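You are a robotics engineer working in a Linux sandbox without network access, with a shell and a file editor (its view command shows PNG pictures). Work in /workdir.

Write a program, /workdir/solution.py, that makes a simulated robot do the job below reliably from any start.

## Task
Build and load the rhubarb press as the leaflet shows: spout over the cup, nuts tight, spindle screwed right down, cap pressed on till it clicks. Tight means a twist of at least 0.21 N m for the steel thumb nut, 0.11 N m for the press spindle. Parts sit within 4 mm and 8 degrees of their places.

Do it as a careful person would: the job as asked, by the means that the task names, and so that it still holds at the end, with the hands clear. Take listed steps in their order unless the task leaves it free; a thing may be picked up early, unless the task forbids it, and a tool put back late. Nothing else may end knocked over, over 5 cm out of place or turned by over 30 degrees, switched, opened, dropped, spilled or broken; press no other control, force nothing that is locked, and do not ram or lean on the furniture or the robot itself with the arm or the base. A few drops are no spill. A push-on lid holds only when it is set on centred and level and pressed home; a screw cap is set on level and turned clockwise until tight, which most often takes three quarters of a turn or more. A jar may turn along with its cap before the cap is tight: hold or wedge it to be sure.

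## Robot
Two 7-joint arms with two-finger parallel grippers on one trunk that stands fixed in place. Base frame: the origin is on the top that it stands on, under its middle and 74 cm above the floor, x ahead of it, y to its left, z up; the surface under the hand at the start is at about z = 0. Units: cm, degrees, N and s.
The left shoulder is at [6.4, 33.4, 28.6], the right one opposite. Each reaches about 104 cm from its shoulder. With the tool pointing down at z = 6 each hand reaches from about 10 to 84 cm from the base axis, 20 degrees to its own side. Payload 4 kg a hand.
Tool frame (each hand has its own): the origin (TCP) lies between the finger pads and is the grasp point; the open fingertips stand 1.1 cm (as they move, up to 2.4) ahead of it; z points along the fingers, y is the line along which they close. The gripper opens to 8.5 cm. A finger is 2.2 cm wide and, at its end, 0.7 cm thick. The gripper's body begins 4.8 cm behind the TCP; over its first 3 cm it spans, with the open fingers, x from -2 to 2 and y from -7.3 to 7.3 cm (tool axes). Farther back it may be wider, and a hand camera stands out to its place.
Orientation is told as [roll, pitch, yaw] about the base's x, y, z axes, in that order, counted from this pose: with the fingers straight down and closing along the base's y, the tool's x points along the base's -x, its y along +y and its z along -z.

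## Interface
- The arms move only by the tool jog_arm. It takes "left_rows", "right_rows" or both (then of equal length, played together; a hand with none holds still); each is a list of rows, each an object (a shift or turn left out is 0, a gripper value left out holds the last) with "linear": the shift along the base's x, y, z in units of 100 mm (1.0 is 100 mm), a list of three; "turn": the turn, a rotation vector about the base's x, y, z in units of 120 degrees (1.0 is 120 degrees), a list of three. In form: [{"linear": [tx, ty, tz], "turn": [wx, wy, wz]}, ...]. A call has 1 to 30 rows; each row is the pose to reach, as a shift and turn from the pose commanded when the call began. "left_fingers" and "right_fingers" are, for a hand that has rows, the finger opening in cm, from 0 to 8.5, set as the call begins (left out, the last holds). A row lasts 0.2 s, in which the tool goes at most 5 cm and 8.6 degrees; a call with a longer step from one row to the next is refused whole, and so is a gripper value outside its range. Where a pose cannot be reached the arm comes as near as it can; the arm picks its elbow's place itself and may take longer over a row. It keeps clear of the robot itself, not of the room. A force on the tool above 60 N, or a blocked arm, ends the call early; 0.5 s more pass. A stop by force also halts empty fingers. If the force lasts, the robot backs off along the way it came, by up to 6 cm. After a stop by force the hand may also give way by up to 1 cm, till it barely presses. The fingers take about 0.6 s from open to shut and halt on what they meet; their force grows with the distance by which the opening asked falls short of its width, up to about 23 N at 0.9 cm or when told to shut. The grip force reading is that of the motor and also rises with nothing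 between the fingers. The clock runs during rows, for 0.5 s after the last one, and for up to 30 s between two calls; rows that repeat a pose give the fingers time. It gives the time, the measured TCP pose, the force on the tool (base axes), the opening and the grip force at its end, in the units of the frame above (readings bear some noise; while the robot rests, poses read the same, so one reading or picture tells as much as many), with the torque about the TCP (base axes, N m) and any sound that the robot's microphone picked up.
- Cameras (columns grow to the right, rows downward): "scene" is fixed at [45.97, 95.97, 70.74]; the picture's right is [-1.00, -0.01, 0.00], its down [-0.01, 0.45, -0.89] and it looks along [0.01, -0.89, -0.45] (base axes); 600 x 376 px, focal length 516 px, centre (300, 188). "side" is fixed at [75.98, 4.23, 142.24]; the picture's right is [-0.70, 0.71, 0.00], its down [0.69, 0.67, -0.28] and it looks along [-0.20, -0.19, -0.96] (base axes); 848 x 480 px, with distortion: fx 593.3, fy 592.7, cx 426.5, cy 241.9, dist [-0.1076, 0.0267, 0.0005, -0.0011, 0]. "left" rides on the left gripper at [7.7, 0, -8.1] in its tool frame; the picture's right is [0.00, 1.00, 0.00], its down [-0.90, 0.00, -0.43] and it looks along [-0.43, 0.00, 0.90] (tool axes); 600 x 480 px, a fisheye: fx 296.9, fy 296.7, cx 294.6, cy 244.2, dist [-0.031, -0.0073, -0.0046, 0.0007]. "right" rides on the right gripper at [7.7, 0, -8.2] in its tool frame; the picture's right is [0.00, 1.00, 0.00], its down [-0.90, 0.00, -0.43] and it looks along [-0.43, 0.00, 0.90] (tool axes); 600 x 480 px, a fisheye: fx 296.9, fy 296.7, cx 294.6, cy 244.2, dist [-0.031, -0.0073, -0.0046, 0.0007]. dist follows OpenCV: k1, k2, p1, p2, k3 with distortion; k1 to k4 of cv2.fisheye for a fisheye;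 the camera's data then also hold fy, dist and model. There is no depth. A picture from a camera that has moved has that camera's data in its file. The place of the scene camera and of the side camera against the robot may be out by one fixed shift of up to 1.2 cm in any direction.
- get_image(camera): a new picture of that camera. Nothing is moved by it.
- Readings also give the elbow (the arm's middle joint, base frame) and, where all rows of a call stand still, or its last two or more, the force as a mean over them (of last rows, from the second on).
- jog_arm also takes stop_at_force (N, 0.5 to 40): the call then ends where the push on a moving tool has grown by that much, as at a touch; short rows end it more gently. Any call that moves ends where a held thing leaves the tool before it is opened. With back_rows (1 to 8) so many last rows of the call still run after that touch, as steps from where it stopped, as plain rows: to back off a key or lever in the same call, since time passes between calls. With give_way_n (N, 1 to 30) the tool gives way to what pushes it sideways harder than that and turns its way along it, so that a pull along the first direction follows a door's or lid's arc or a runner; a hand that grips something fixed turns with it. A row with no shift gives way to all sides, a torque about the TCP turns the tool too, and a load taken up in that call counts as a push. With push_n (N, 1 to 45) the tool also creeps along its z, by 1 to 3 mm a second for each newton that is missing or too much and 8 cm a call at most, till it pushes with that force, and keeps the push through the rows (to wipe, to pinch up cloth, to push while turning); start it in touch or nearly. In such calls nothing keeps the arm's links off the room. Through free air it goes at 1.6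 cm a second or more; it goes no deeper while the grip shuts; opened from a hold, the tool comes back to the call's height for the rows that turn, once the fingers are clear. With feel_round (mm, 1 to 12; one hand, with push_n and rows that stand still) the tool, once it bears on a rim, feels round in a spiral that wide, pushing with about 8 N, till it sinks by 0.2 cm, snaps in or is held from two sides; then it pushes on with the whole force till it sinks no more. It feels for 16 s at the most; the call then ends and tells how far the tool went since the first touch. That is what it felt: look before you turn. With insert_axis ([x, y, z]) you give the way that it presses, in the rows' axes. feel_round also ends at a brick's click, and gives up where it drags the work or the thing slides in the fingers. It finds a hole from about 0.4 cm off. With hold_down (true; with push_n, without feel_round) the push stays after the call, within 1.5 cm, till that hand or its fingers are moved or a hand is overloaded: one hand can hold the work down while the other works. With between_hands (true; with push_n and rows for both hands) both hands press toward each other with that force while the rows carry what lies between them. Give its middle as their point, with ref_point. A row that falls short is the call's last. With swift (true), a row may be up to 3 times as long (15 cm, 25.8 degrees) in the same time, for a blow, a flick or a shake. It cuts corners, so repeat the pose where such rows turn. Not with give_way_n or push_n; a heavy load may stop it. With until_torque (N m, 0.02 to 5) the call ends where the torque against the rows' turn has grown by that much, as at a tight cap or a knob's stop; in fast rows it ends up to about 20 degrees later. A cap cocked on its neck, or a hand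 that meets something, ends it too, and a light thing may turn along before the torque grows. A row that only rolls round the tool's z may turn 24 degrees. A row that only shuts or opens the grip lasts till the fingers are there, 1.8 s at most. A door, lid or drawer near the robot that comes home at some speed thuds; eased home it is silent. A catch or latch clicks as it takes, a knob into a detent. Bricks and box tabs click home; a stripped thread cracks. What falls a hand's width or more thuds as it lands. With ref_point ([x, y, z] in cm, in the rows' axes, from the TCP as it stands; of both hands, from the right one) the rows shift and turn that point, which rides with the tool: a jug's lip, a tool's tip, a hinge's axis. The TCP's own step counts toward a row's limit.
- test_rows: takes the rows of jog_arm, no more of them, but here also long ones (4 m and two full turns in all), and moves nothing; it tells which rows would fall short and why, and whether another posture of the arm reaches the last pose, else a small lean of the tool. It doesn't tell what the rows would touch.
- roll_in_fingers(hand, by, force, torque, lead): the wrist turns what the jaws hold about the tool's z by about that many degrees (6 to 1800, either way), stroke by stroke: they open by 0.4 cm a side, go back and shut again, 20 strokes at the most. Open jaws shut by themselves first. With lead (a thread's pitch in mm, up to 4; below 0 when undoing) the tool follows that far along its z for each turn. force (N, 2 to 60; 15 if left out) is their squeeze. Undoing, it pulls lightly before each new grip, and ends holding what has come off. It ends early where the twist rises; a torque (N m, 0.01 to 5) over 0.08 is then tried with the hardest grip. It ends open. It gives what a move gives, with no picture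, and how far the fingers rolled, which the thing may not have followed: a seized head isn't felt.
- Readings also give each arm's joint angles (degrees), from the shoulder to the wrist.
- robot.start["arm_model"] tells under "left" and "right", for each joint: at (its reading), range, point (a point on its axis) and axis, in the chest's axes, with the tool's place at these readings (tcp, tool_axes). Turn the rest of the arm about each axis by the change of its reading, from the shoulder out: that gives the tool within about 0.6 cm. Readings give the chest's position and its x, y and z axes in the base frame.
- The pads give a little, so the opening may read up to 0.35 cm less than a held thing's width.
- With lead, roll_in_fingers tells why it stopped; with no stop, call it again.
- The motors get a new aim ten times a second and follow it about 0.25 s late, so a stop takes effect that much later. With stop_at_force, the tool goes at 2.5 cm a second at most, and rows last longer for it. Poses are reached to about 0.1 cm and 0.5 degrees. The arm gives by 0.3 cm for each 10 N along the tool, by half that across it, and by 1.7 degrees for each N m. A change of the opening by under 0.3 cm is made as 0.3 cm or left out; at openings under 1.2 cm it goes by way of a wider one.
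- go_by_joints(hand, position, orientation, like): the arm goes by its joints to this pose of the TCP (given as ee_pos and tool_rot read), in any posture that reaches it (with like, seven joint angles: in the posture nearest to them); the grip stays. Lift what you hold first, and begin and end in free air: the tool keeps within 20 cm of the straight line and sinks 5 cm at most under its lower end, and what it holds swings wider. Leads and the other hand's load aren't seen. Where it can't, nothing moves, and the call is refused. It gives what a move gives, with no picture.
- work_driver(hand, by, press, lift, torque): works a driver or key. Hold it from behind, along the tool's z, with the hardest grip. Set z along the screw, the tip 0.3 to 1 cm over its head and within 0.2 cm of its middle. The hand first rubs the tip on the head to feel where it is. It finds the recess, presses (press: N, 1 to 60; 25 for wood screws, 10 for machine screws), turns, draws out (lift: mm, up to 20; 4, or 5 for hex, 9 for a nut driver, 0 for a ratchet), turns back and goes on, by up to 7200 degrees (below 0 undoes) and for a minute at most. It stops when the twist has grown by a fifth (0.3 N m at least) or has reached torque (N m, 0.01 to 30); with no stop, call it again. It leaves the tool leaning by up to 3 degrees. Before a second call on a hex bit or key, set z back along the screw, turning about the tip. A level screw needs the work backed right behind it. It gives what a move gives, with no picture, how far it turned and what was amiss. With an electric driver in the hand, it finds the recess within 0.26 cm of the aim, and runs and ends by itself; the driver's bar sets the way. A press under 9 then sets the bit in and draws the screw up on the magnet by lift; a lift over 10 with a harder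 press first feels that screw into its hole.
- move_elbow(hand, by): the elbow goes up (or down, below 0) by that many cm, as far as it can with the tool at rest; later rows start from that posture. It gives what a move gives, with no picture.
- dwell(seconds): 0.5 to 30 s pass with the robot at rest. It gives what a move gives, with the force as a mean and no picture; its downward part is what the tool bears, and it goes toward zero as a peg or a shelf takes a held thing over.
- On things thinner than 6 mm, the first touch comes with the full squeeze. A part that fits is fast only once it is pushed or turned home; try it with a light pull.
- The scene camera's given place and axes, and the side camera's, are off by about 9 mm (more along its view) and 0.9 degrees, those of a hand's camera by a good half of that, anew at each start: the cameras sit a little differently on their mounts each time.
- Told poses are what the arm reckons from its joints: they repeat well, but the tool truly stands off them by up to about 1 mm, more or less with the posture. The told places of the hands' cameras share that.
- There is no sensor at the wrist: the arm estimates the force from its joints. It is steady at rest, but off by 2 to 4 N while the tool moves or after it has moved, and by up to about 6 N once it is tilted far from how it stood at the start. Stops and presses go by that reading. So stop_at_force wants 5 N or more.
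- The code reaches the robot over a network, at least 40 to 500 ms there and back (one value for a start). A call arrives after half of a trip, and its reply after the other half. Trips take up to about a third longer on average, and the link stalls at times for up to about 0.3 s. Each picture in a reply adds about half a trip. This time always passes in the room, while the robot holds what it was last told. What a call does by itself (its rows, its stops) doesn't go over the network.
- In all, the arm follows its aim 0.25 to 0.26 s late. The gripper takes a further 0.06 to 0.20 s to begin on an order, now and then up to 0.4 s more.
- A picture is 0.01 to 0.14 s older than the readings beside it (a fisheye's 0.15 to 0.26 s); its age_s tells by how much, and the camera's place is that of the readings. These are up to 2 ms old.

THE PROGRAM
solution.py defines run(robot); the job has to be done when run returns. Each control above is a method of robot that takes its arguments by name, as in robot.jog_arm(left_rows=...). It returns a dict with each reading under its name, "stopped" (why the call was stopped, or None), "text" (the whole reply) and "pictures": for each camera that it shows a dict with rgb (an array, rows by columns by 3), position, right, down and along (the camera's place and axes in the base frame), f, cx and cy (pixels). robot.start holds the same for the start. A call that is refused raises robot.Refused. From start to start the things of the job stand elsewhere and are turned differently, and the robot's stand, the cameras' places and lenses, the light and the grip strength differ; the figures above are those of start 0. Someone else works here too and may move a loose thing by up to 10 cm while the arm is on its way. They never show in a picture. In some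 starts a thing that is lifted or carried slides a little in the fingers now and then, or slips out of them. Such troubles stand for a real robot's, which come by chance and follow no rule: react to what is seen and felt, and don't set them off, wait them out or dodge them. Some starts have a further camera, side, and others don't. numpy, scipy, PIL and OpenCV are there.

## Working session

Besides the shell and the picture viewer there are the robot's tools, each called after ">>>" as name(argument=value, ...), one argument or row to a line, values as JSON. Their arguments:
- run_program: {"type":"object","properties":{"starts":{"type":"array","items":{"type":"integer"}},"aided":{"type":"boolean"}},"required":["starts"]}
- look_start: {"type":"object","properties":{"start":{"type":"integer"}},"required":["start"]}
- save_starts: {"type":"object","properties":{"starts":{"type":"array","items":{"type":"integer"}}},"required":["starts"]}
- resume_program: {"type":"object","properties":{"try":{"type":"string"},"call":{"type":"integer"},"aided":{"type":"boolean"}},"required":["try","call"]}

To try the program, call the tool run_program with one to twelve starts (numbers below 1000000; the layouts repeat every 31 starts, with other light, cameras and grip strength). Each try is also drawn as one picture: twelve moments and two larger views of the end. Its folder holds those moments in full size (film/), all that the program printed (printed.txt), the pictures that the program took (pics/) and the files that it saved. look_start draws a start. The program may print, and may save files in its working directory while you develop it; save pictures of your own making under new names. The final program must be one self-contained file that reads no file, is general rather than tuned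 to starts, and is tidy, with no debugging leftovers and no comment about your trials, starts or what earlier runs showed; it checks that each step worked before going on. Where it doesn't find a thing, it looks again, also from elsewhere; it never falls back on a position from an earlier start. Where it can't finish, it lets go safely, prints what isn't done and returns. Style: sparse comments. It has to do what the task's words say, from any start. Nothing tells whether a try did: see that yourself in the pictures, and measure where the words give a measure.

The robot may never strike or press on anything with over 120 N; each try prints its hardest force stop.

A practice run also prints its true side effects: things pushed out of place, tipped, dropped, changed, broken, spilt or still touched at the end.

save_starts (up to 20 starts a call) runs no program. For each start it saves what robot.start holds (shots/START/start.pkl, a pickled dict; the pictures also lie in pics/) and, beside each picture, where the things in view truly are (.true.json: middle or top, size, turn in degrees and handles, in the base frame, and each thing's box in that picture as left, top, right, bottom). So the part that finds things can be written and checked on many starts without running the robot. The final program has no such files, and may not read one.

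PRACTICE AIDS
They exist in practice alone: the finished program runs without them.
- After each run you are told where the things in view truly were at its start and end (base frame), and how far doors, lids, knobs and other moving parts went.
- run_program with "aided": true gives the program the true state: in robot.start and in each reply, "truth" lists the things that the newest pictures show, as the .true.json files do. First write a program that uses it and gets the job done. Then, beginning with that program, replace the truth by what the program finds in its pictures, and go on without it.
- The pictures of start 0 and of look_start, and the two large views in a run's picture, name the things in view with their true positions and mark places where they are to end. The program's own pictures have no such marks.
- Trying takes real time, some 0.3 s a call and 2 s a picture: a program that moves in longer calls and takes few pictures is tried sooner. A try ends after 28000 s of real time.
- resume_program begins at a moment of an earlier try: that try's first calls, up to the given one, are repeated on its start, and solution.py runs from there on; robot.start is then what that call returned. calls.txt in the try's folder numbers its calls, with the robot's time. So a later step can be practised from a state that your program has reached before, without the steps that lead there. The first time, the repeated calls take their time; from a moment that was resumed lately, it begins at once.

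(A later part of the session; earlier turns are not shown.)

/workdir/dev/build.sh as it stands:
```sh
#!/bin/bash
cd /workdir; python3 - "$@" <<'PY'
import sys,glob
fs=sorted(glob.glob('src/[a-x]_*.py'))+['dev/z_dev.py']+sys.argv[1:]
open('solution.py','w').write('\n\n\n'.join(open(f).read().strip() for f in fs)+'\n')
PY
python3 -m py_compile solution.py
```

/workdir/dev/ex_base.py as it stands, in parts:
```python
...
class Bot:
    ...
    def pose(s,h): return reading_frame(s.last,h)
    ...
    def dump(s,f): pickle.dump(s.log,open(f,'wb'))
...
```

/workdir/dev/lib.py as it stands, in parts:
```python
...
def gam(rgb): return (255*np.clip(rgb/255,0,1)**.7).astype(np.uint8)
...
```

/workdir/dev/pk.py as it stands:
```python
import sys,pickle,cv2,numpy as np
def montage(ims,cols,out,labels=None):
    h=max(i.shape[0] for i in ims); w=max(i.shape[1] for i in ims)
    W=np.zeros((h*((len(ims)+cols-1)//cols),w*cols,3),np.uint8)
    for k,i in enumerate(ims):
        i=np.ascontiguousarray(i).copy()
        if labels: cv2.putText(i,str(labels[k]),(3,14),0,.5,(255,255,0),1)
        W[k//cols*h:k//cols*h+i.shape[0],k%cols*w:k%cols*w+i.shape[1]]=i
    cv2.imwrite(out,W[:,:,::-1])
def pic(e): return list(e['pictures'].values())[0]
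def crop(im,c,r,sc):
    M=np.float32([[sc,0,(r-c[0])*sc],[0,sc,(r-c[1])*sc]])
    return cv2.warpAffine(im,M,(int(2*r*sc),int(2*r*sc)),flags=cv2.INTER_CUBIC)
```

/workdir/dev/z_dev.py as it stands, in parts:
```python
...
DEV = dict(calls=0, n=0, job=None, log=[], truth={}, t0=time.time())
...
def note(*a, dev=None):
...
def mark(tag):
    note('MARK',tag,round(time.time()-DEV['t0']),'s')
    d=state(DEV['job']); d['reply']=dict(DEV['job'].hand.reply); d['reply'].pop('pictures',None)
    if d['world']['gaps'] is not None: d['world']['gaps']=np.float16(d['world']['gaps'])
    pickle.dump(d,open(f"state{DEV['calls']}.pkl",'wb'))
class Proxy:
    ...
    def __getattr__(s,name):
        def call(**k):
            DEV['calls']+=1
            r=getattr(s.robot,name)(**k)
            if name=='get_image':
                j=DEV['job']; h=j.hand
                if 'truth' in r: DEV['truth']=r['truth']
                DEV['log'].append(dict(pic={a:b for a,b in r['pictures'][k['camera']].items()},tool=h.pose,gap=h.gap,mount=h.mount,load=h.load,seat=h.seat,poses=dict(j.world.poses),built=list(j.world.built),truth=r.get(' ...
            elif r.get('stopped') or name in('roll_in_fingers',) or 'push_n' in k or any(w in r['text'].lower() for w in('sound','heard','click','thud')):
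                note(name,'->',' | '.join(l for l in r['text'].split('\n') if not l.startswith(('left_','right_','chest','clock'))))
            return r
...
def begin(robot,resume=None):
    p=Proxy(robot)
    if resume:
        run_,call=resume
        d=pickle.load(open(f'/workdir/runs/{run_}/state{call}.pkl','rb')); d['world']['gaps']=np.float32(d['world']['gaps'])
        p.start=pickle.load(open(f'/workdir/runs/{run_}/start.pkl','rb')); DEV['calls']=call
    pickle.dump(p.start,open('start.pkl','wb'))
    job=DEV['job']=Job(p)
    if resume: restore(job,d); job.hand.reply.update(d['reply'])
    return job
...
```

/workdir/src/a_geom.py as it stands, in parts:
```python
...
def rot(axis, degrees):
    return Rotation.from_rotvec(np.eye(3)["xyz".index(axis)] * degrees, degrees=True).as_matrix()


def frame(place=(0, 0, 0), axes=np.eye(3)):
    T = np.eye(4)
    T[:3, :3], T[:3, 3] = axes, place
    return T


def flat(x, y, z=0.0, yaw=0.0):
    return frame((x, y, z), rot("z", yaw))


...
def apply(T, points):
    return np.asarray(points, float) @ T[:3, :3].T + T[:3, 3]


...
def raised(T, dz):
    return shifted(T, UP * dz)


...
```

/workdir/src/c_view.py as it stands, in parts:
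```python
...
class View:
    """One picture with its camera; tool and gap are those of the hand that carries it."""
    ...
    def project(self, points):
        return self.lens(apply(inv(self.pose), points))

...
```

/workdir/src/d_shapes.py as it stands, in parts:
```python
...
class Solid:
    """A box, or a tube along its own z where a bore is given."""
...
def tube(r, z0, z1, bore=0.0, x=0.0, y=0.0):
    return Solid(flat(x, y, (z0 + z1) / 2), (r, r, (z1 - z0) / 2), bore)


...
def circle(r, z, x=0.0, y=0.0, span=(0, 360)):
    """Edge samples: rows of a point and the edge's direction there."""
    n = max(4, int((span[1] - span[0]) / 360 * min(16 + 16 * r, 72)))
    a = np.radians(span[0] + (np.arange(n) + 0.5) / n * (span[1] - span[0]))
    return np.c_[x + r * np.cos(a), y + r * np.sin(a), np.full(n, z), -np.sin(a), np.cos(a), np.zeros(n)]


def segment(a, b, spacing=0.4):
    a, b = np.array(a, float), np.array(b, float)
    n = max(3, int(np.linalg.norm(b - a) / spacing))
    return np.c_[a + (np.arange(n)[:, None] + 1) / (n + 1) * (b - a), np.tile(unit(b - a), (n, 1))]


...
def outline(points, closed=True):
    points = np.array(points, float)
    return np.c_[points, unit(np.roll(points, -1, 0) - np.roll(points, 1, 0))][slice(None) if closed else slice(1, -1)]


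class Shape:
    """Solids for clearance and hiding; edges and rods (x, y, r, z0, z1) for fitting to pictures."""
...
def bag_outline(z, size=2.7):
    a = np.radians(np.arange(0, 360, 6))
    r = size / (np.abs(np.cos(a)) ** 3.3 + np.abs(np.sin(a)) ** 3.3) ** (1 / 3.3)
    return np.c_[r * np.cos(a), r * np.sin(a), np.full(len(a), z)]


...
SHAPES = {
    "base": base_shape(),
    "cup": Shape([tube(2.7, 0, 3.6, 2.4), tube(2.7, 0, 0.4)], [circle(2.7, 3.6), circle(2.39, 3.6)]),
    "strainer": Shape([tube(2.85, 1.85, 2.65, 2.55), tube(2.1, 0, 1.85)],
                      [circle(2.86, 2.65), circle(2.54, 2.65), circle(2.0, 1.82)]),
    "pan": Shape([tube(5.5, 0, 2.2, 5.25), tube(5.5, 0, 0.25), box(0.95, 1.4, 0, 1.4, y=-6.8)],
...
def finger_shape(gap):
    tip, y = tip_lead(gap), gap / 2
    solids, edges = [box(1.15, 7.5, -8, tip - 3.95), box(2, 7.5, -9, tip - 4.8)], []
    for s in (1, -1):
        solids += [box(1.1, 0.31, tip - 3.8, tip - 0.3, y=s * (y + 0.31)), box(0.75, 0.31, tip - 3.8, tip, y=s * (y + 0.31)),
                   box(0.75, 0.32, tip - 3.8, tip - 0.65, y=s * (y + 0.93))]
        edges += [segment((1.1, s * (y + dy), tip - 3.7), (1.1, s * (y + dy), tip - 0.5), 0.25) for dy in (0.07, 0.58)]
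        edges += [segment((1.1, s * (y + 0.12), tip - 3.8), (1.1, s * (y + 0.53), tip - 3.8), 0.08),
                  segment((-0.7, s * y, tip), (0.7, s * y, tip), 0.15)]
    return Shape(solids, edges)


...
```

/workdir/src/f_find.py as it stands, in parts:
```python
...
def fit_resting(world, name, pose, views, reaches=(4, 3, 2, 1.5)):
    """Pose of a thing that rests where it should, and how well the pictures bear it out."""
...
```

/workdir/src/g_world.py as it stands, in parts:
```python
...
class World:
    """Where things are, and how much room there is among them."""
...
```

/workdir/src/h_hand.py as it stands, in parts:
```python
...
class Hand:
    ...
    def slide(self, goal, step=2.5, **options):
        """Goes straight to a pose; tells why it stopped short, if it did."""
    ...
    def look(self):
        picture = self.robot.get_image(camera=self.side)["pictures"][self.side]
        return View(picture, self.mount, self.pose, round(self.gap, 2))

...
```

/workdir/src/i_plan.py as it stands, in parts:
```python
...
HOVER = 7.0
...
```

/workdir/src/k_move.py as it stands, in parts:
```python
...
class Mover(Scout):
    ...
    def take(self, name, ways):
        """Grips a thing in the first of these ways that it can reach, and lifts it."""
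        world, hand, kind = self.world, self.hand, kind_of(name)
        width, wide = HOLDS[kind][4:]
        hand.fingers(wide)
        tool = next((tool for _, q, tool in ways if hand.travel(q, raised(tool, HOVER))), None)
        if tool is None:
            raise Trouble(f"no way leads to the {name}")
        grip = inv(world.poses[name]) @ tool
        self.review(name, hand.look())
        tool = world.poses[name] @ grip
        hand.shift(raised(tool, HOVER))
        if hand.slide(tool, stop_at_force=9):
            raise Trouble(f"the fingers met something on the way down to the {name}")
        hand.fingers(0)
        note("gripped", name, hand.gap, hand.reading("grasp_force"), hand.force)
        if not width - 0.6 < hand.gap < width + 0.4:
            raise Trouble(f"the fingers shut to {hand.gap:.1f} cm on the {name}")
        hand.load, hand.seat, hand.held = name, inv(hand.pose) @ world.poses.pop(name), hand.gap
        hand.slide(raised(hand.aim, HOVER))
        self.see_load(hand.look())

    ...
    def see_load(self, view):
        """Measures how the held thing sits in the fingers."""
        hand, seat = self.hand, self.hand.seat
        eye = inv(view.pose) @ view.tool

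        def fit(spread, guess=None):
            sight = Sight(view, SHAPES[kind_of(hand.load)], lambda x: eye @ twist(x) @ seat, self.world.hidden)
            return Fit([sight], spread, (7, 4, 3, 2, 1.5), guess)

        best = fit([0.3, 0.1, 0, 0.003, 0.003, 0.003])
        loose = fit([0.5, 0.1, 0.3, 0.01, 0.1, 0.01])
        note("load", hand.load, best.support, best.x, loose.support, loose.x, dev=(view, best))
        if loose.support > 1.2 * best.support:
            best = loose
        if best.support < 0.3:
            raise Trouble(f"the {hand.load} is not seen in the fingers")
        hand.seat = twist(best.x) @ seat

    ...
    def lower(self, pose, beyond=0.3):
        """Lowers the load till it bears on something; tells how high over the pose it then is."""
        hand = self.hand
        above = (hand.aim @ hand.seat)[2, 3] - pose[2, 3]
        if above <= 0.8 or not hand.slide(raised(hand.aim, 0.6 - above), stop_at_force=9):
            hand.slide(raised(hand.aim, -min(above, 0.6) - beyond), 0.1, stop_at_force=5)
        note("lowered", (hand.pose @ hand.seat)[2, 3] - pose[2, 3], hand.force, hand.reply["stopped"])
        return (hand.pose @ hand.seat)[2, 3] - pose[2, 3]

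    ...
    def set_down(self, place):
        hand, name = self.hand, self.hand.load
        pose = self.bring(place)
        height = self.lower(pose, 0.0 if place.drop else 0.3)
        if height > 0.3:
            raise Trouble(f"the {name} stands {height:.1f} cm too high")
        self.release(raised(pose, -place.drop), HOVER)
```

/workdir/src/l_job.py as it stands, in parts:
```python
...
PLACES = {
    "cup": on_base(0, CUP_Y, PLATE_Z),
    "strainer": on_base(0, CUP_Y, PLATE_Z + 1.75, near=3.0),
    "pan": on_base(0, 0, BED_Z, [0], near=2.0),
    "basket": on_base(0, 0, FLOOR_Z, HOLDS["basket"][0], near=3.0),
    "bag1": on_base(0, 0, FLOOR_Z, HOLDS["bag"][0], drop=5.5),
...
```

>>> run_program(
  starts=[0],
  aided=true,
)

```text
start 0: the program ran to its end; ended at 90 s after 39 calls; force stops 0; side effects: pr cup is still touched; picture: runs/011_start0/film.png
truly, at the start (base frame, cm): press base middle [46.7, -28.9, 9.2], turned 135.0 degrees; juice cup middle [55.0, -15.1, 1.8], turned 80.0 degrees; juice strainer middle [38.6, 0.1, 1.3], turned 140.0 degrees; juice pan middle [68.7, -35.0, 1.1], turned -137.0 degrees; press basket middle [81.2, -41.6, 2.9], turned 146.0 degrees; rhubarb pulp bag middle [61.4, -44.9, 0.9], turned 146.0 degrees; drain disc middle [63.4, -65.4, 0.5], turned 34.0 degrees; rhubarb pulp bag middle [34.0, -38.9, 0.9], turned 35.0 degrees; press plate middle [51.6, -50.0, 1.4], turned -123.0 degrees; press beam middle [19.4, 2.7, 0.9], turned 26.0 degrees; press handle middle [20.8, -26.4, 0.7], turned -55.0 degrees; steel thumb nut middle [31.0, -16.7, 0.8], turned -29.0 degrees; steel thumb nut middle [29.1, -23.1, 0.8], turned -8.0 degrees; press spindle middle [40.4, -12.4, 1.4], turned 99.0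 degrees; spindle cap middle [34.7, 5.6, 0.9], turned 128.0 degrees; rhubarb press leaflet middle [28.1, -53.8, 13.3], turned 135.0 degrees
truly, at the end (base frame, cm): press base middle [46.7, -28.9, 9.2], turned 135.0 degrees; juice cup middle [50.8, -24.7, 2.8], turned 107.0 degrees; juice strainer middle [38.6, 0.1, 1.3], turned 140.0 degrees; juice pan middle [68.7, -35.0, 1.1], turned -137.0 degrees; press basket middle [81.2, -41.6, 2.9], turned 146.0 degrees; rhubarb pulp bag middle [61.4, -44.9, 0.9], turned 146.0 degrees; drain disc middle [63.4, -65.4, 0.5], turned 34.0 degrees; rhubarb pulp bag middle [34.0, -38.9, 0.9], turned 35.0 degrees; press plate middle [51.6, -50.0, 1.4], turned -123.0 degrees; press beam middle [19.4, 2.7, 0.9], turned 26.0 degrees; press handle middle [20.8, -26.4, 0.7], turned -55.0 degrees; steel thumb nut middle [31.0, -16.7, 0.8], turned -29.0 degrees; steel thumb nut middle [29.1, -23.1, 0.8], turned -8.0 degrees; press spindle middle [40.4, -12.4, 1.4], turned 99.0 degrees; spindle cap middle [34.7, 5.6, 0.9], turned 128.0 degrees; spindle holder middle [30.4, -9.2, 2.3], turned 135.0 degrees
EXC Trouble('the cup stands 0.4 cm too high') set_down:1404 < fit:1433 < run:1519 < run:1507
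```

```bash
cd /workdir/runs/011_start0 && ls . * | head -50; cat log.txt; tail -22 calls.txt | cut -c1-200
```

```text
calls.txt
film.png
fit001.jpg
fit002.jpg
fit003.jpg
fit004.jpg
fit005.jpg
log.txt
printed.txt
solution.py
start.pkl
state24.pkl
views.pkl

.:
calls.txt
film
film.png
fit001.jpg
fit002.jpg
fit003.jpg
fit004.jpg
fit005.jpg
log.txt
pics
printed.txt
solution.py
start.pkl
state24.pkl
views.pkl

film:
00_0s.png
01_8s.png
02_20s.png
03_26s.png
04_37s.png
05_42s.png
06_49s.png
07_66s.png
08_73s.png
09_78s.png
10_86s.png
11_90s.png

pics:
000_left.json
000_left.png
000_right.json
000_right.png
[8|p3] survey 3 missing ['strainer', 'holder', 'cap'] wanted 10
[15|p6] survey 6 missing ['strainer', 'cap'] wanted 3
[24|p9] survey 9 missing [] wanted 0
[24|p9] MARK surveyed 44 s
[24|p9] ways cup [17, 17, 17, 17, 17, 17]
[27|p10] check cup 0.71 [-0.31 -0.11]
[30|p10] gripped cup 5.31 22.40 [-0.1 -0.3  0.1]
[32|p11]#1 load cup 0.51 [ 0.03  0.05  0.    0.   -0.    0.  ] 0.53 [ 0.01  0.04  0.14  0.13  1.79 -0.  ]
[34|p12]#2 load cup 0.39 [ 0.15 -0.01  0.   -0.   -0.01 -0.  ] 0.29 [ 0.27 -0.02 -0.28  0.01  3.23 -0.  ]
[34|p12]#3 anchor base 0.84 157 [ 0.09  0.17  0.    0.   -0.   -0.02]
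[36|p13]#4 load cup 0.49 [0.08 0.09 0.   0.   0.   0.  ] 0.50 [0.11 0.09 0.04 0.   1.88 0.01]
[36|p13]#5 anchor base 0.85 70 [-0.05  0.02  0.01 -0.   -0.    0.12]
[39|p13] jog_arm -> right joints allow a turn about the tool's z of: [250.0, -210.0] | stopped in row 6 (right hand): the force on the tool changed by as much as was asked; the commanded pose now lies on the row's line, as far along as the tool got
[39|p13] lowered 0.40 [-0.6  0.3  0.2] stopped in row 6 (right hand): the force on the tool changed by as much as was asked; the commanded pose now lies on the row's line, as far along as the tool got
[39|p13] EXC Trouble('the cup stands 0.4 cm too high') set_down:1404 < fit:1433 < run:1519 < run:1507
18 43.0 s go_by_joints
19 43.1 s get_image
20 45.3 s go_by_joints
21 45.4 s get_image
22 49.3 s go_by_joints
23 50.9 s go_by_joints
24 51.0 s get_image
25 65.5 s jog_arm
26 68.5 s go_by_joints
27 68.5 s get_image
28 69.4 s go_by_joints
29 72.8 s jog_arm
30 74.3 s jog_arm
31 75.5 s jog_arm
32 75.5 s get_image
33 78.3 s go_by_joints
34 78.4 s get_image
35 86.3 s jog_arm
36 86.3 s get_image
37 87.2 s go_by_joints
38 88.1 s jog_arm
39 89.8 s jog_arm
```

```bash
cd /workdir && cat > dev/m.py <<'EOF'
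import sys,cv2
sys.path.insert(0,'/workdir/dev')
from pk import *
# m.py run cols box(x0,y0,x1,y1 or -) scale n...
run,cols,box,sc=sys.argv[1],int(sys.argv[2]),sys.argv[3],float(sys.argv[4]); ims=[]
for n in sys.argv[5:]:
    im=cv2.imread(f'/workdir/runs/{run}/fit{int(n):03d}.jpg')[:,:,::-1]
    if box!='-': x0,y0,x1,y1=map(int,box.split(',')); im=im[y0:y1,x0:x1]
    ims.append(cv2.resize(im,None,fx=sc,fy=sc,interpolation=cv2.INTER_AREA))
montage(ims,cols,'/workdir/pics/m1.png',sys.argv[5:])
EOF
python3 dev/m.py 011_start0 2 150,150,1050,960 .8 1 2 3 4
```

```text
(no output)
```

View /workdir/pics/m1.png

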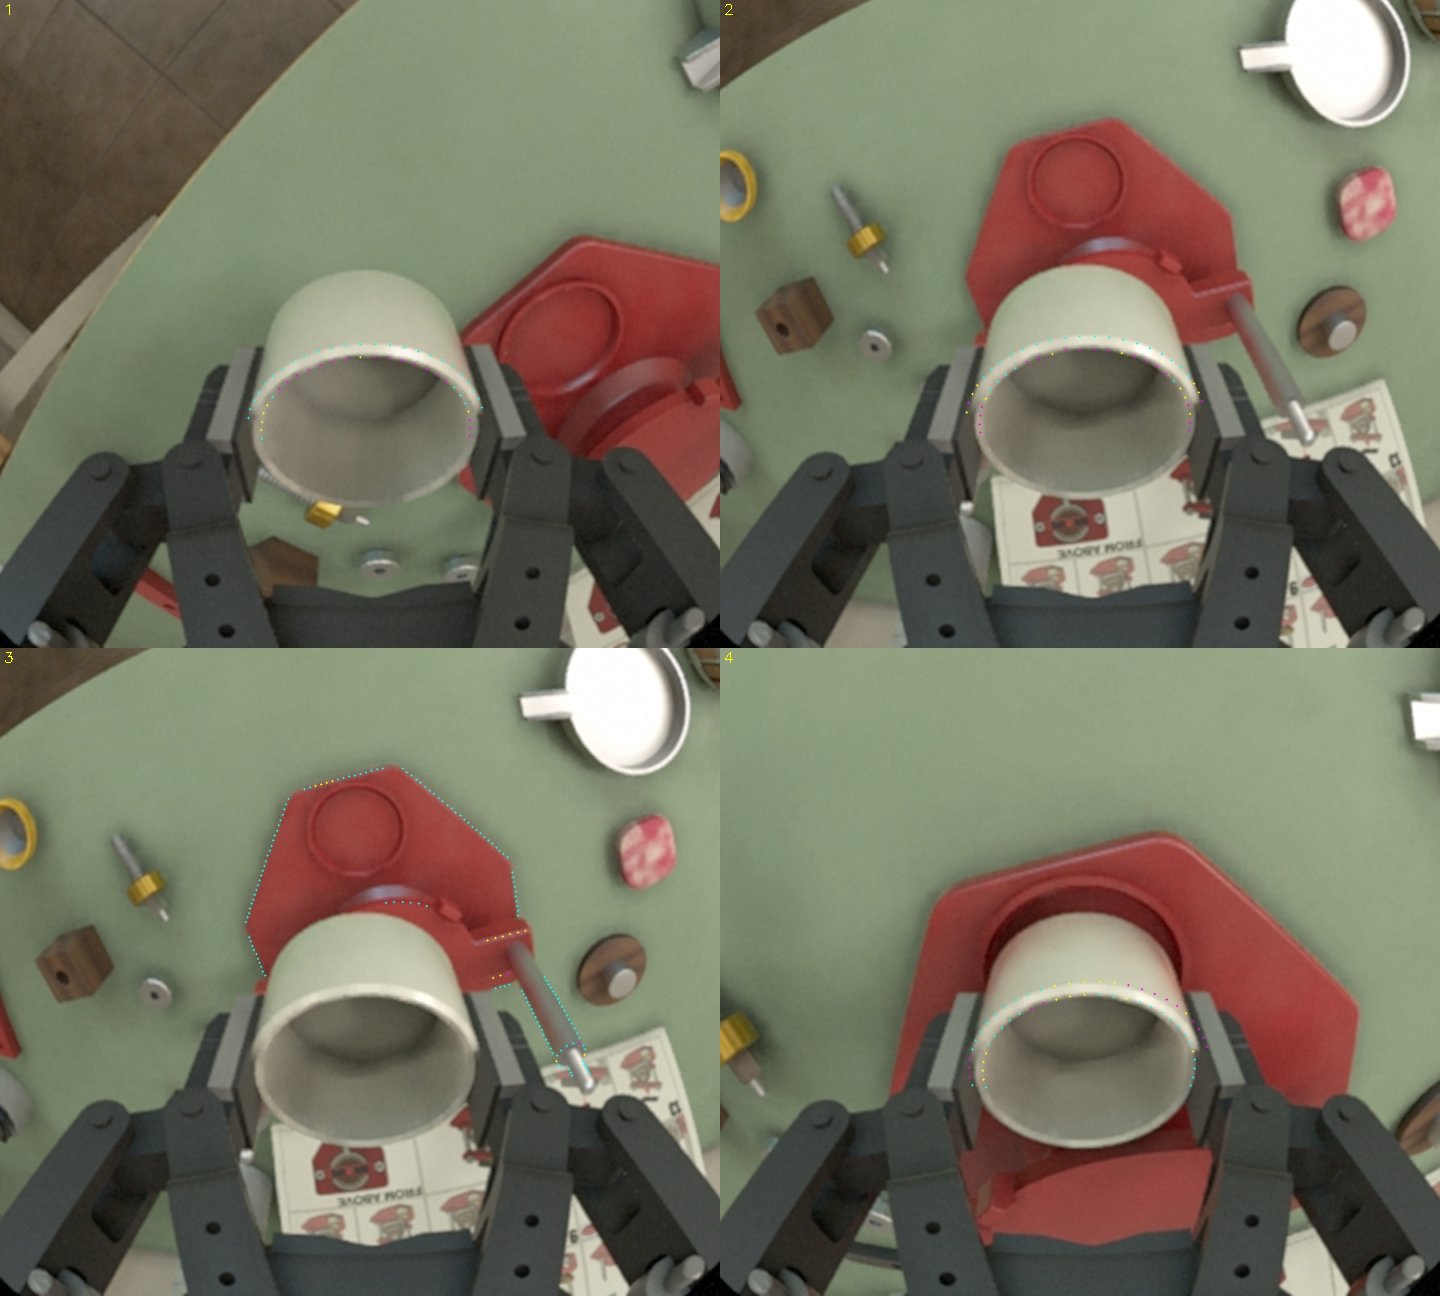

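```bash
cd /workdir && cat > dev/sub.py <<'EOF'
import glob
def sub(f,a,b):
    f=glob.glob(f'/workdir/src/{f}_*.py')[0] if len(f)==1 else f
    s=open(f).read(); assert a in s,(f,a); open(f,'w').write(s.replace(a,b,1))
def subr(f,a,z,b):
    "replace from marker a up to (not including) marker z"
    f=glob.glob(f'/workdir/src/{f}_*.py')[0] if len(f)==1 else f
    s=open(f).read(); i=s.index(a); j=len(s) if z is None else s.index(z,i+1); open(f,'w').write(s[:i]+b+s[j:])
EOF
python3 - <<'EOF'
exec(open('/workdir/dev/sub.py').read())
sub('d','''    solids, edges = [box(1.15, 7.5, -8, tip - 3.95), box(2, 7.5, -9, tip - 4.8)], []
    for s in (1, -1):
''','''    solids, edges = [box(2, 7.5, -9, -5.2)], []
    for s in (1, -1):
        link = frame((0, s * (y + 0.67), tip - 4.4), rot("x", -s * math.degrees(math.asin((y - 0.6) / 5.715))))
        solids += [Solid(link @ flat(0, 0, -2.5), (1.9, 0.65, 2.7)), box(1.3, 2.5, -8, tip - 3.95, y=s * (y + 2.5))]
''')
sub('d','[circle(2.7, 3.6), circle(2.39, 3.6)]),','[circle(2.7, 3.6), circle(2.39, 3.6), circle(2.66, 0.1)], [(0, 0, 2.7, 0.5, 3.3)]),')
sub('d','"cup": Shape([tube(2.7, 0, 3.6, 2.4), tube(2.7, 0, 0.4)]','"cup": Shape([tube(2.68, 0.1, 3.6, 2.4), tube(2.6, 0, 0.4)]')
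sub('k','''        hand.slide(raised(hand.aim, HOVER))
        self.see_load''','''        note("ref", hand.look() is None)
        hand.slide(raised(hand.aim, HOVER))
        self.see_load''')
sub('k','if height > 0.3:','if height > 0.6:')
sub('k','''        if loose.support > 1.2 * best.support:''','''        if loose.support > 1.05 * best.support:''')
sub('k','if best.support < 0.3:','if best.support < 0.1:')
sub('/workdir/dev/z_dev.py',"not l.startswith(('left_','right_','chest','clock'))))","not l.startswith(('left_','right_','chest','clock','left j','right j'))).replace('; the commanded pose now lies on the row\\'s line, as far along as the tool got','').replace('the force on the tool changed by as much as was asked','force'))")
sub('k',', hand.force, hand.reply["stopped"])',', hand.force)')
sub('/workdir/dev/z_dev.py',"    pickle.dump(p.start,open('start.pkl','wb'))","    pickle.dump(p.start,open('start.pkl','wb')); DEV['t0']=time.time()")
EOF
cat > dev/ex1.py <<'EOF'
@guarded
def run(robot):
    job=begin(robot,('011_start0',24))
    for name in PLACES:
        job.fit(name); mark(name)
EOF
dev/build.sh dev/ex1.py
```

```text
(no output)
```

>>> resume_program(
  try="011_start0",
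  call=24,
  aided=true,
)

```text
start 0: the program ran to its end; ended at 187 s after 84 calls; force stops 0; side effects: pr bag is still touched; picture: runs/012_start0/film.png
truly, at the start (base frame, cm): press base middle [46.7, -28.9, 9.2], turned 135.0 degrees; juice cup middle [55.0, -15.1, 1.8], turned 80.0 degrees; juice strainer middle [38.6, 0.1, 1.3], turned 140.0 degrees; juice pan middle [68.7, -35.0, 1.1], turned -137.0 degrees; press basket middle [81.2, -41.6, 2.9], turned 146.0 degrees; rhubarb pulp bag middle [61.4, -44.9, 0.9], turned 146.0 degrees; drain disc middle [63.4, -65.4, 0.5], turned 34.0 degrees; rhubarb pulp bag middle [34.0, -38.9, 0.9], turned 35.0 degrees; press plate middle [51.6, -50.0, 1.4], turned -123.0 degrees; press beam middle [19.4, 2.7, 0.9], turned 26.0 degrees; press handle middle [20.8, -26.4, 0.7], turned -55.0 degrees; steel thumb nut middle [31.0, -16.7, 0.8], turned -29.0 degrees; steel thumb nut middle [29.1, -23.1, 0.8], turned -8.0 degrees; press spindle middle [40.4, -12.4, 1.4], turned 99.0 degrees; spindle cap middle [34.7, 5.6, 0.9], turned 128.0 degrees; rhubarb press leaflet middle [28.1, -53.8, 13.3], turned 135.0 degrees
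truly, at the end (base frame, cm): press base middle [46.7, -28.9, 9.2], turned 135.0 degrees; juice cup middle [51.0, -24.6, 2.8], turned 108.0 degrees; juice strainer middle [50.9, -24.6, 4.1], turned 125.0 degrees; juice pan middle [45.2, -30.4, 6.7], turned 136.0 degrees; press basket middle [44.3, -31.4, 8.9], turned -156.0 degrees; rhubarb pulp bag middle [61.4, -44.9, 0.9], turned 146.0 degrees; drain disc middle [63.4, -65.4, 0.5], turned 34.0 degrees; rhubarb pulp bag middle [34.0, -38.9, 8.0], turned 35.0 degrees; press plate middle [51.6, -50.0, 1.4], turned -123.0 degrees; press beam middle [19.4, 2.7, 0.9], turned 26.0 degrees; press handle middle [20.8, -26.4, 0.7], turned -55.0 degrees; steel thumb nut middle [31.0, -16.7, 0.8], turned -29.0 degrees; steel thumb nut middle [29.1, -23.1, 0.8], turned -8.0 degrees; press spindle middle [40.4, -12.4, 1.4], turned 99.0 degrees; spindle cap middle [34.7, 5.6, 0.9], turned 128.0 degrees; rhubarb press leaflet middle [28.1, -53.8, 13.3], turned 135.0 degrees
EXC Trouble("no way leads to the bag1's place") bring:1362 < set_down:1404 < fit:1436 < run:1521 < run:1510
```

```bash
cd /workdir && cat runs/012_start0/log.txt | cut -c1-150; python3 dev/m.py 012_start0 3 150,150,1050,960 .6 4 9 14 19 20 21
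```

```text
[24|p0] ways cup [17, 17, 17, 17, 17, 17]
[27|p1] check spindle 0.53 [-0.   -0.21]
[27|p1] check cup 0.66 [-0.28 -0.11]
[30|p1] gripped cup 5.31 22.10 [-1.2  0.3  0. ]
[31|p2] ref False
[33|p3]#1 load cup 0.61 [ 0.02  0.04  0.   -0.   -0.1  -0.  ] 0.66 [ 0.02  0.04 -0.01  0.11 -0.59  0.  ]
[35|p4]#2 load cup 0.44 [ 0.03 -0.03  0.    0.02  0.03  0.  ] 0.72 [-0.04 -0.02  0.17 -0.11  0.93 -0.  ]
[35|p4]#3 anchor base 0.78 165 [ 0.11  0.22 -0.    0.   -0.    0.06]
[37|p5]#4 load cup 0.69 [ 0.    0.02  0.    0.   -0.02 -0.  ] 0.69 [-0.01  0.02  0.01 -0.01 -0.13 -0.  ]
[37|p5]#5 anchor base 0.74 79 [-0.07  0.02  0.   -0.   -0.    0.81]
[40|p5] jog_arm -> stopped in row 8 (right hand): force
[40|p5] lowered 0.10 [-0.4 -0.9  1. ]
[42|p5] MARK cup 13 s
[42|p5] ways strainer [47, 47, 47, 47, 47, 47]
[45|p6] check spindle 0.62 [0.06 0.  ]
[45|p6] check cap 0.80 [ 0.16 -0.06]
[45|p6] check strainer 0.90 [ 0.13 -0.08]
[48|p6] gripped strainer 5.61 22.40 [-1.6  0.3  1.1]
[49|p7] ref False
[51|p8]#6 load strainer 0.73 [-0.    0.09  0.   -0.05 -0.03 -0.  ] 0.80 [ 0.04  0.09 -0.06 -0.42  0.3   0.  ]
[53|p9]#7 load strainer 0.75 [-0.03 -0.02  0.   -0.04 -0.03  0.  ] 0.76 [-0.02 -0.02 -0.01 -0.28 -0.12 -0.  ]
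[53|p9]#8 anchor base 0.75 218 [-0.06 -0.01 -0.01  0.    0.    0.14]
[55|p10]#9 load strainer 0.79 [ 0.02 -0.    0.   -0.03 -0.03  0.  ] 0.79 [ 0.03 -0.01 -0.01 -0.21 -0.04 -0.  ]
[55|p10]#10 anchor base 0.68 95 [-0.09 -0.05 -0.01  0.    0.    0.55]
[58|p10] jog_arm -> stopped in row 8 (right hand): force
[58|p10] lowered 0.21 [-0.8  0.   1.2]
[60|p10] MARK strainer 24 s
[60|p10] ways pan [19, 25, 29, 31, 32, 33]
[63|p11] check basket 0.66 [-0.09 -0.15]
[63|p11] check bag2 0.76 [-0.48 -0.12]
[63|p11] check pan 0.63 [-0.05 -0.16]
[66|p11] gripped pan 0.36 19.80 [ 0.4  0.6 -0.3]
[67|p12] ref False
[69|p13]#11 load pan 0.53 [-0.11  0.05  0.   -0.08  0.01 -0.  ] 0.57 [-0.11  0.03  0.05 -0.05  0.   -0.08]
[72|p14]#12 load pan 0.58 [ 0.08  0.    0.   -0.07  0.04  0.03] 0.60 [ 0.03  0.01 -0.05 -0.25  0.76  0.24]
[72|p14]#13 anchor base 0.79 159 [ 0.11 -0.16 -0.   -0.    0.   -0.16]
[74|p15]#14 load pan 0.59 [-0.01 -0.05  0.   -0.06  0.04  0.03] 0.62 [-0.05 -0.05 -0.04 -0.22  0.94  0.18]
[74|p15]#15 anchor base 0.82 105 [-0.01 -0.   -0.    0.    0.   -0.03]
[77|p15] jog_arm -> stopped in row 10 (right hand): force
[77|p15] lowered -0.04 [0.3 0.7 0.2]
[79|p15] MARK pan 36 s
[79|p15] ways basket [15, 15, 15, 15, 15, 15]
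[83|p16] check basket 0.74 [0.21 0.11]
[86|p16] gripped basket 0.82 22.90 [ 0.  -0.2  1.2]
[87|p17] ref False
[89|p18]#16 load basket 0.50 [-0.19 -0.01  0.    0.03  0.   -0.01] 0.60 [-0.15  0.02 -0.07  0.09 -0.51 -0.38]
[91|p19]#17 load basket 0.51 [ 0.08  0.07  0.    0.03 -0.01  0.  ] 0.58 [ 0.08  0.02  0.04  0.27 -0.71 -0.53]
[91|p19]#18 anchor base 0.73 231 [-0.05 -0.09 -0.    0.   -0.    0.5 ]
[93|p20]#19 load basket 0.56 [-0.    0.    0.    0.02  0.01 -0.01] 0.61 [ 0.03  0.01 -0.02  0.09  0.14 -0.33]
[93|p20]#20 anchor base 0.75 158 [-0.06 -0.02  0.   -0.    0.   -0.03]
[96|p20] jog_arm -> stopped in row 8 (right hand): force
[96|p20] lowered 0.22 [-0.9  0.5  1.1]
[98|p20] MARK basket 48 s
[98|p20] ways bag1 [48, 54, 87, 92, 93, 97]
[102|p21] check bag1 0.77 [0.05 0.09]
[105|p21] gripped bag1 5.41 22.80 [ 0.3  1.  -0.6]
[106|p22] ref False
[108|p23]#21 load bag1 0.55 [-0.07 -0.03  0.    0.   -0.02  0.  ] 0.69 [ 0.24 -0.02 -0.09 -0.   -3.26  0.09]
[108|p23] EXC Trouble("no way leads to the bag1's place") bring:1362 < set_down:1404 < fit:1436 < run:1521 < run:1510
```

View /workdir/pics/m1.png

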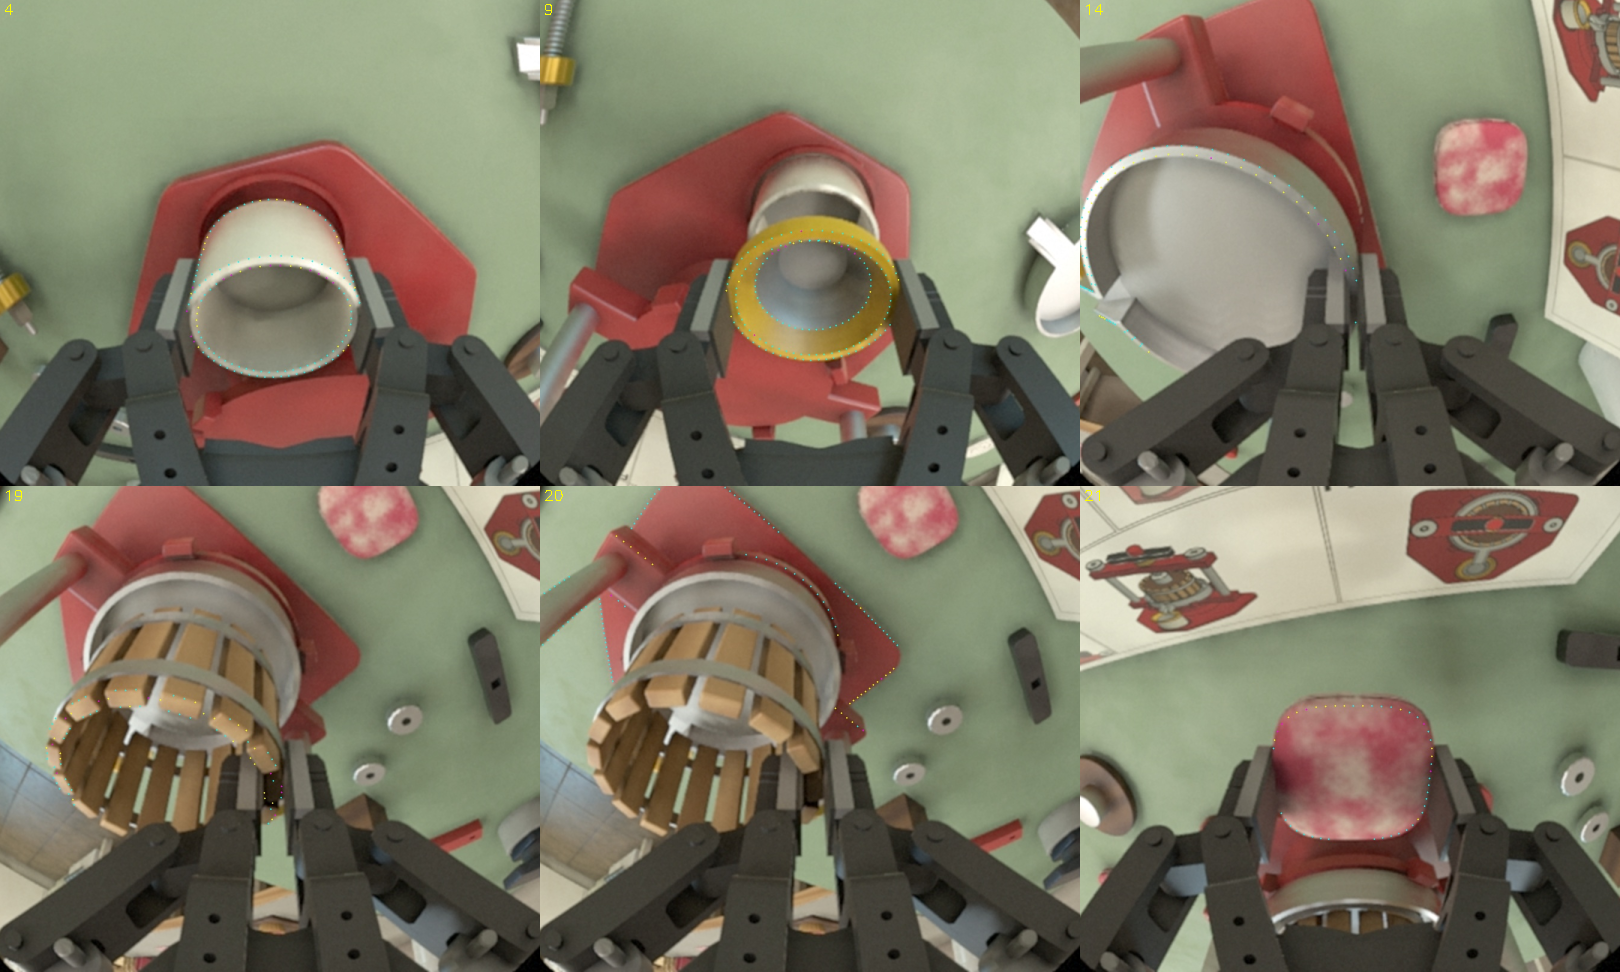

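```bash
cd /workdir && cat >> dev/lib.py <<'EOF'
def run_views(run):
    L=pickle.load(open(f'/workdir/runs/{run}/views.pkl','rb'))
    return [View(e['pic'],e['mount'],e['tool'],round(e['gap'],2)) for e in L],L
def world_of(e):
    W=World(); W.poses=dict(e['poses']); W.built=list(e['built']); return W
def zoom(v,p,r,size=400):
    c=v.project(p); rr=r*v.f[0]/np.linalg.norm(p-v.pose[:3,3]); return cv2.resize(crop(gam(v.rgb),c,rr,size/2/rr),(size,size)),(lambda P:(v.project(P)-c+rr)*size/2/rr)
EOF
cat > /tmp/t.py <<'EOF'
exec(open('/workdir/dev/lib.py').read())
V,L=run_views('012_start0'); ims=[]
T=L[21]['tool']@L[21]['seat']
for i in (20,21,14,19):
    im,pr=zoom(V[i],T[:3,3]+[0,0,.9],4.2); ims.append(im)
    im=im.copy()
    for z,c in((0,(255,255,0)),(1.8,(0,255,255))):
        for q in pr(apply(T,bag_outline(z))): cv2.circle(im,tuple(map(int,q)),1,c,-1)
    ims.append(im)
montage(ims[::2]+ims[1::2],4,'pics/m1.png')
EOF
python3 /tmp/t.py
```

```text
(no output)
```

View /workdir/pics/m1.png

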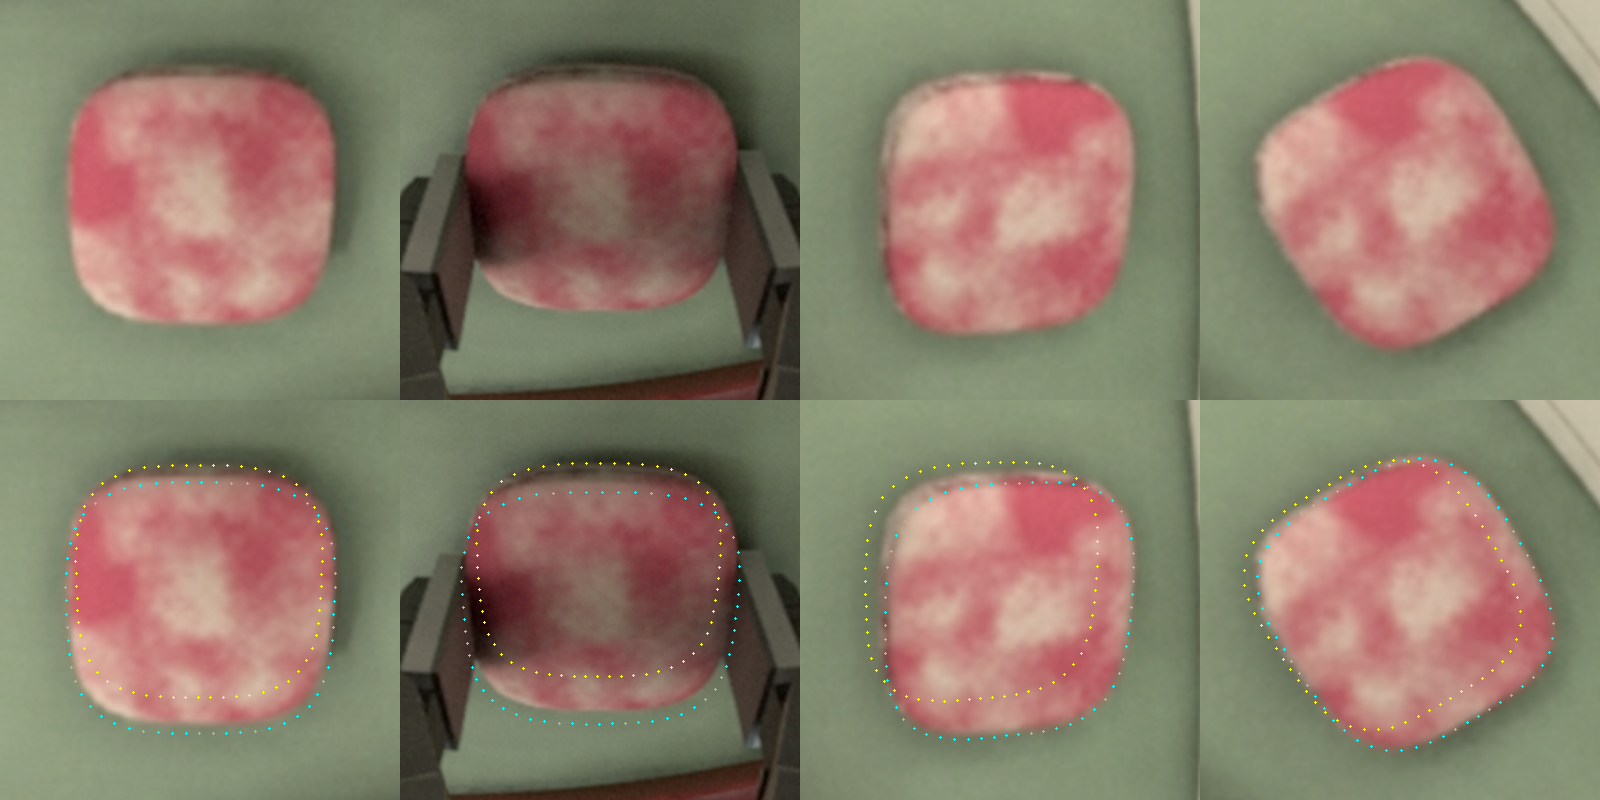

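```bash
cd /workdir && cat > /tmp/t.py <<'EOF'
exec(open('/workdir/dev/lib.py').read())
V,L=run_views('012_start0')
T=L[21]['tool']@L[21]['seat']; W=world_of(L[21])
def outl(z,size,p):
    a = np.radians(np.arange(0, 360, 6))
    r = size / (np.abs(np.cos(a)) ** p + np.abs(np.sin(a)) ** p) ** (1 / p)
    return outline(np.c_[r * np.cos(a), r * np.sin(a), np.full(len(a), z)])
res=[]
for z1,z0,size,p in itertools.product((1.2,1.35,1.5),(.3,.45,.6),(2.66,2.7,2.74),(3.0,3.3,3.6)):
    SHAPES['bag']=Shape([tube(2.62,z0,z1),box(2.1,2.1,z0,z1)],[outl(z1,size,p),outl(z0,size,p)])
    pose,f=fit_resting(W,'bag1',T,[V[i] for i in(20,21,14)],(4,2,1.5)); res.append((f.support,z1,z0,size,p,*(pose[:2,3]-T[:2,3])))
print(np.array(sorted(res)[::-1][:6]))
T=L[11]['tool']@L[11]['seat']; W=world_of(L[11]); res=[]
for ro,ri,z in itertools.product((5.45,5.5,5.55),(5.15,5.2,5.25,5.3),(2.1,2.2)):
    SHAPES['pan']=Shape([tube(5.5, 0, z, 5.25), tube(5.5, 0, 0.25), box(0.95, 1.4, 0, 1.4, y=-6.8)],
                 [circle(ro, z, span=(-78, 258)), circle(ri, z, span=(-78, 258)),
                  *(segment((x, -5.5, 2.2), (x, -8.2, 1.1), 0.25) for x in (-0.95, 0.95))])
    pose,f=fit_resting(W,'pan',T,[V[i] for i in(10,11)],(4,2,1.5)); res.append((f.support,ro,ri,z,*(pose[:2,3]-T[:2,3])))
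print(np.array(sorted(res)[::-1][:4]))
EOF
python3 /tmp/t.py
```

```text
[[ 0.61  1.5   0.6   2.66  3.6  -0.11 -0.07]
 [ 0.6   1.5   0.45  2.66  3.6  -0.11 -0.08]
 [ 0.6   1.5   0.3   2.66  3.6  -0.1  -0.07]
 [ 0.59  1.5   0.6   2.66  3.3  -0.11 -0.07]
 [ 0.59  1.5   0.3   2.66  3.3  -0.1  -0.07]
 [ 0.59  1.5   0.45  2.66  3.3  -0.11 -0.06]]
[[ 0.65  5.5   5.2   2.2  -0.   -0.  ]
 [ 0.65  5.55  5.25  2.1  -0.08 -0.01]
 [ 0.62  5.55  5.2   2.1  -0.08 -0.02]
 [ 0.61  5.5   5.2   2.1  -0.03 -0.01]]
```

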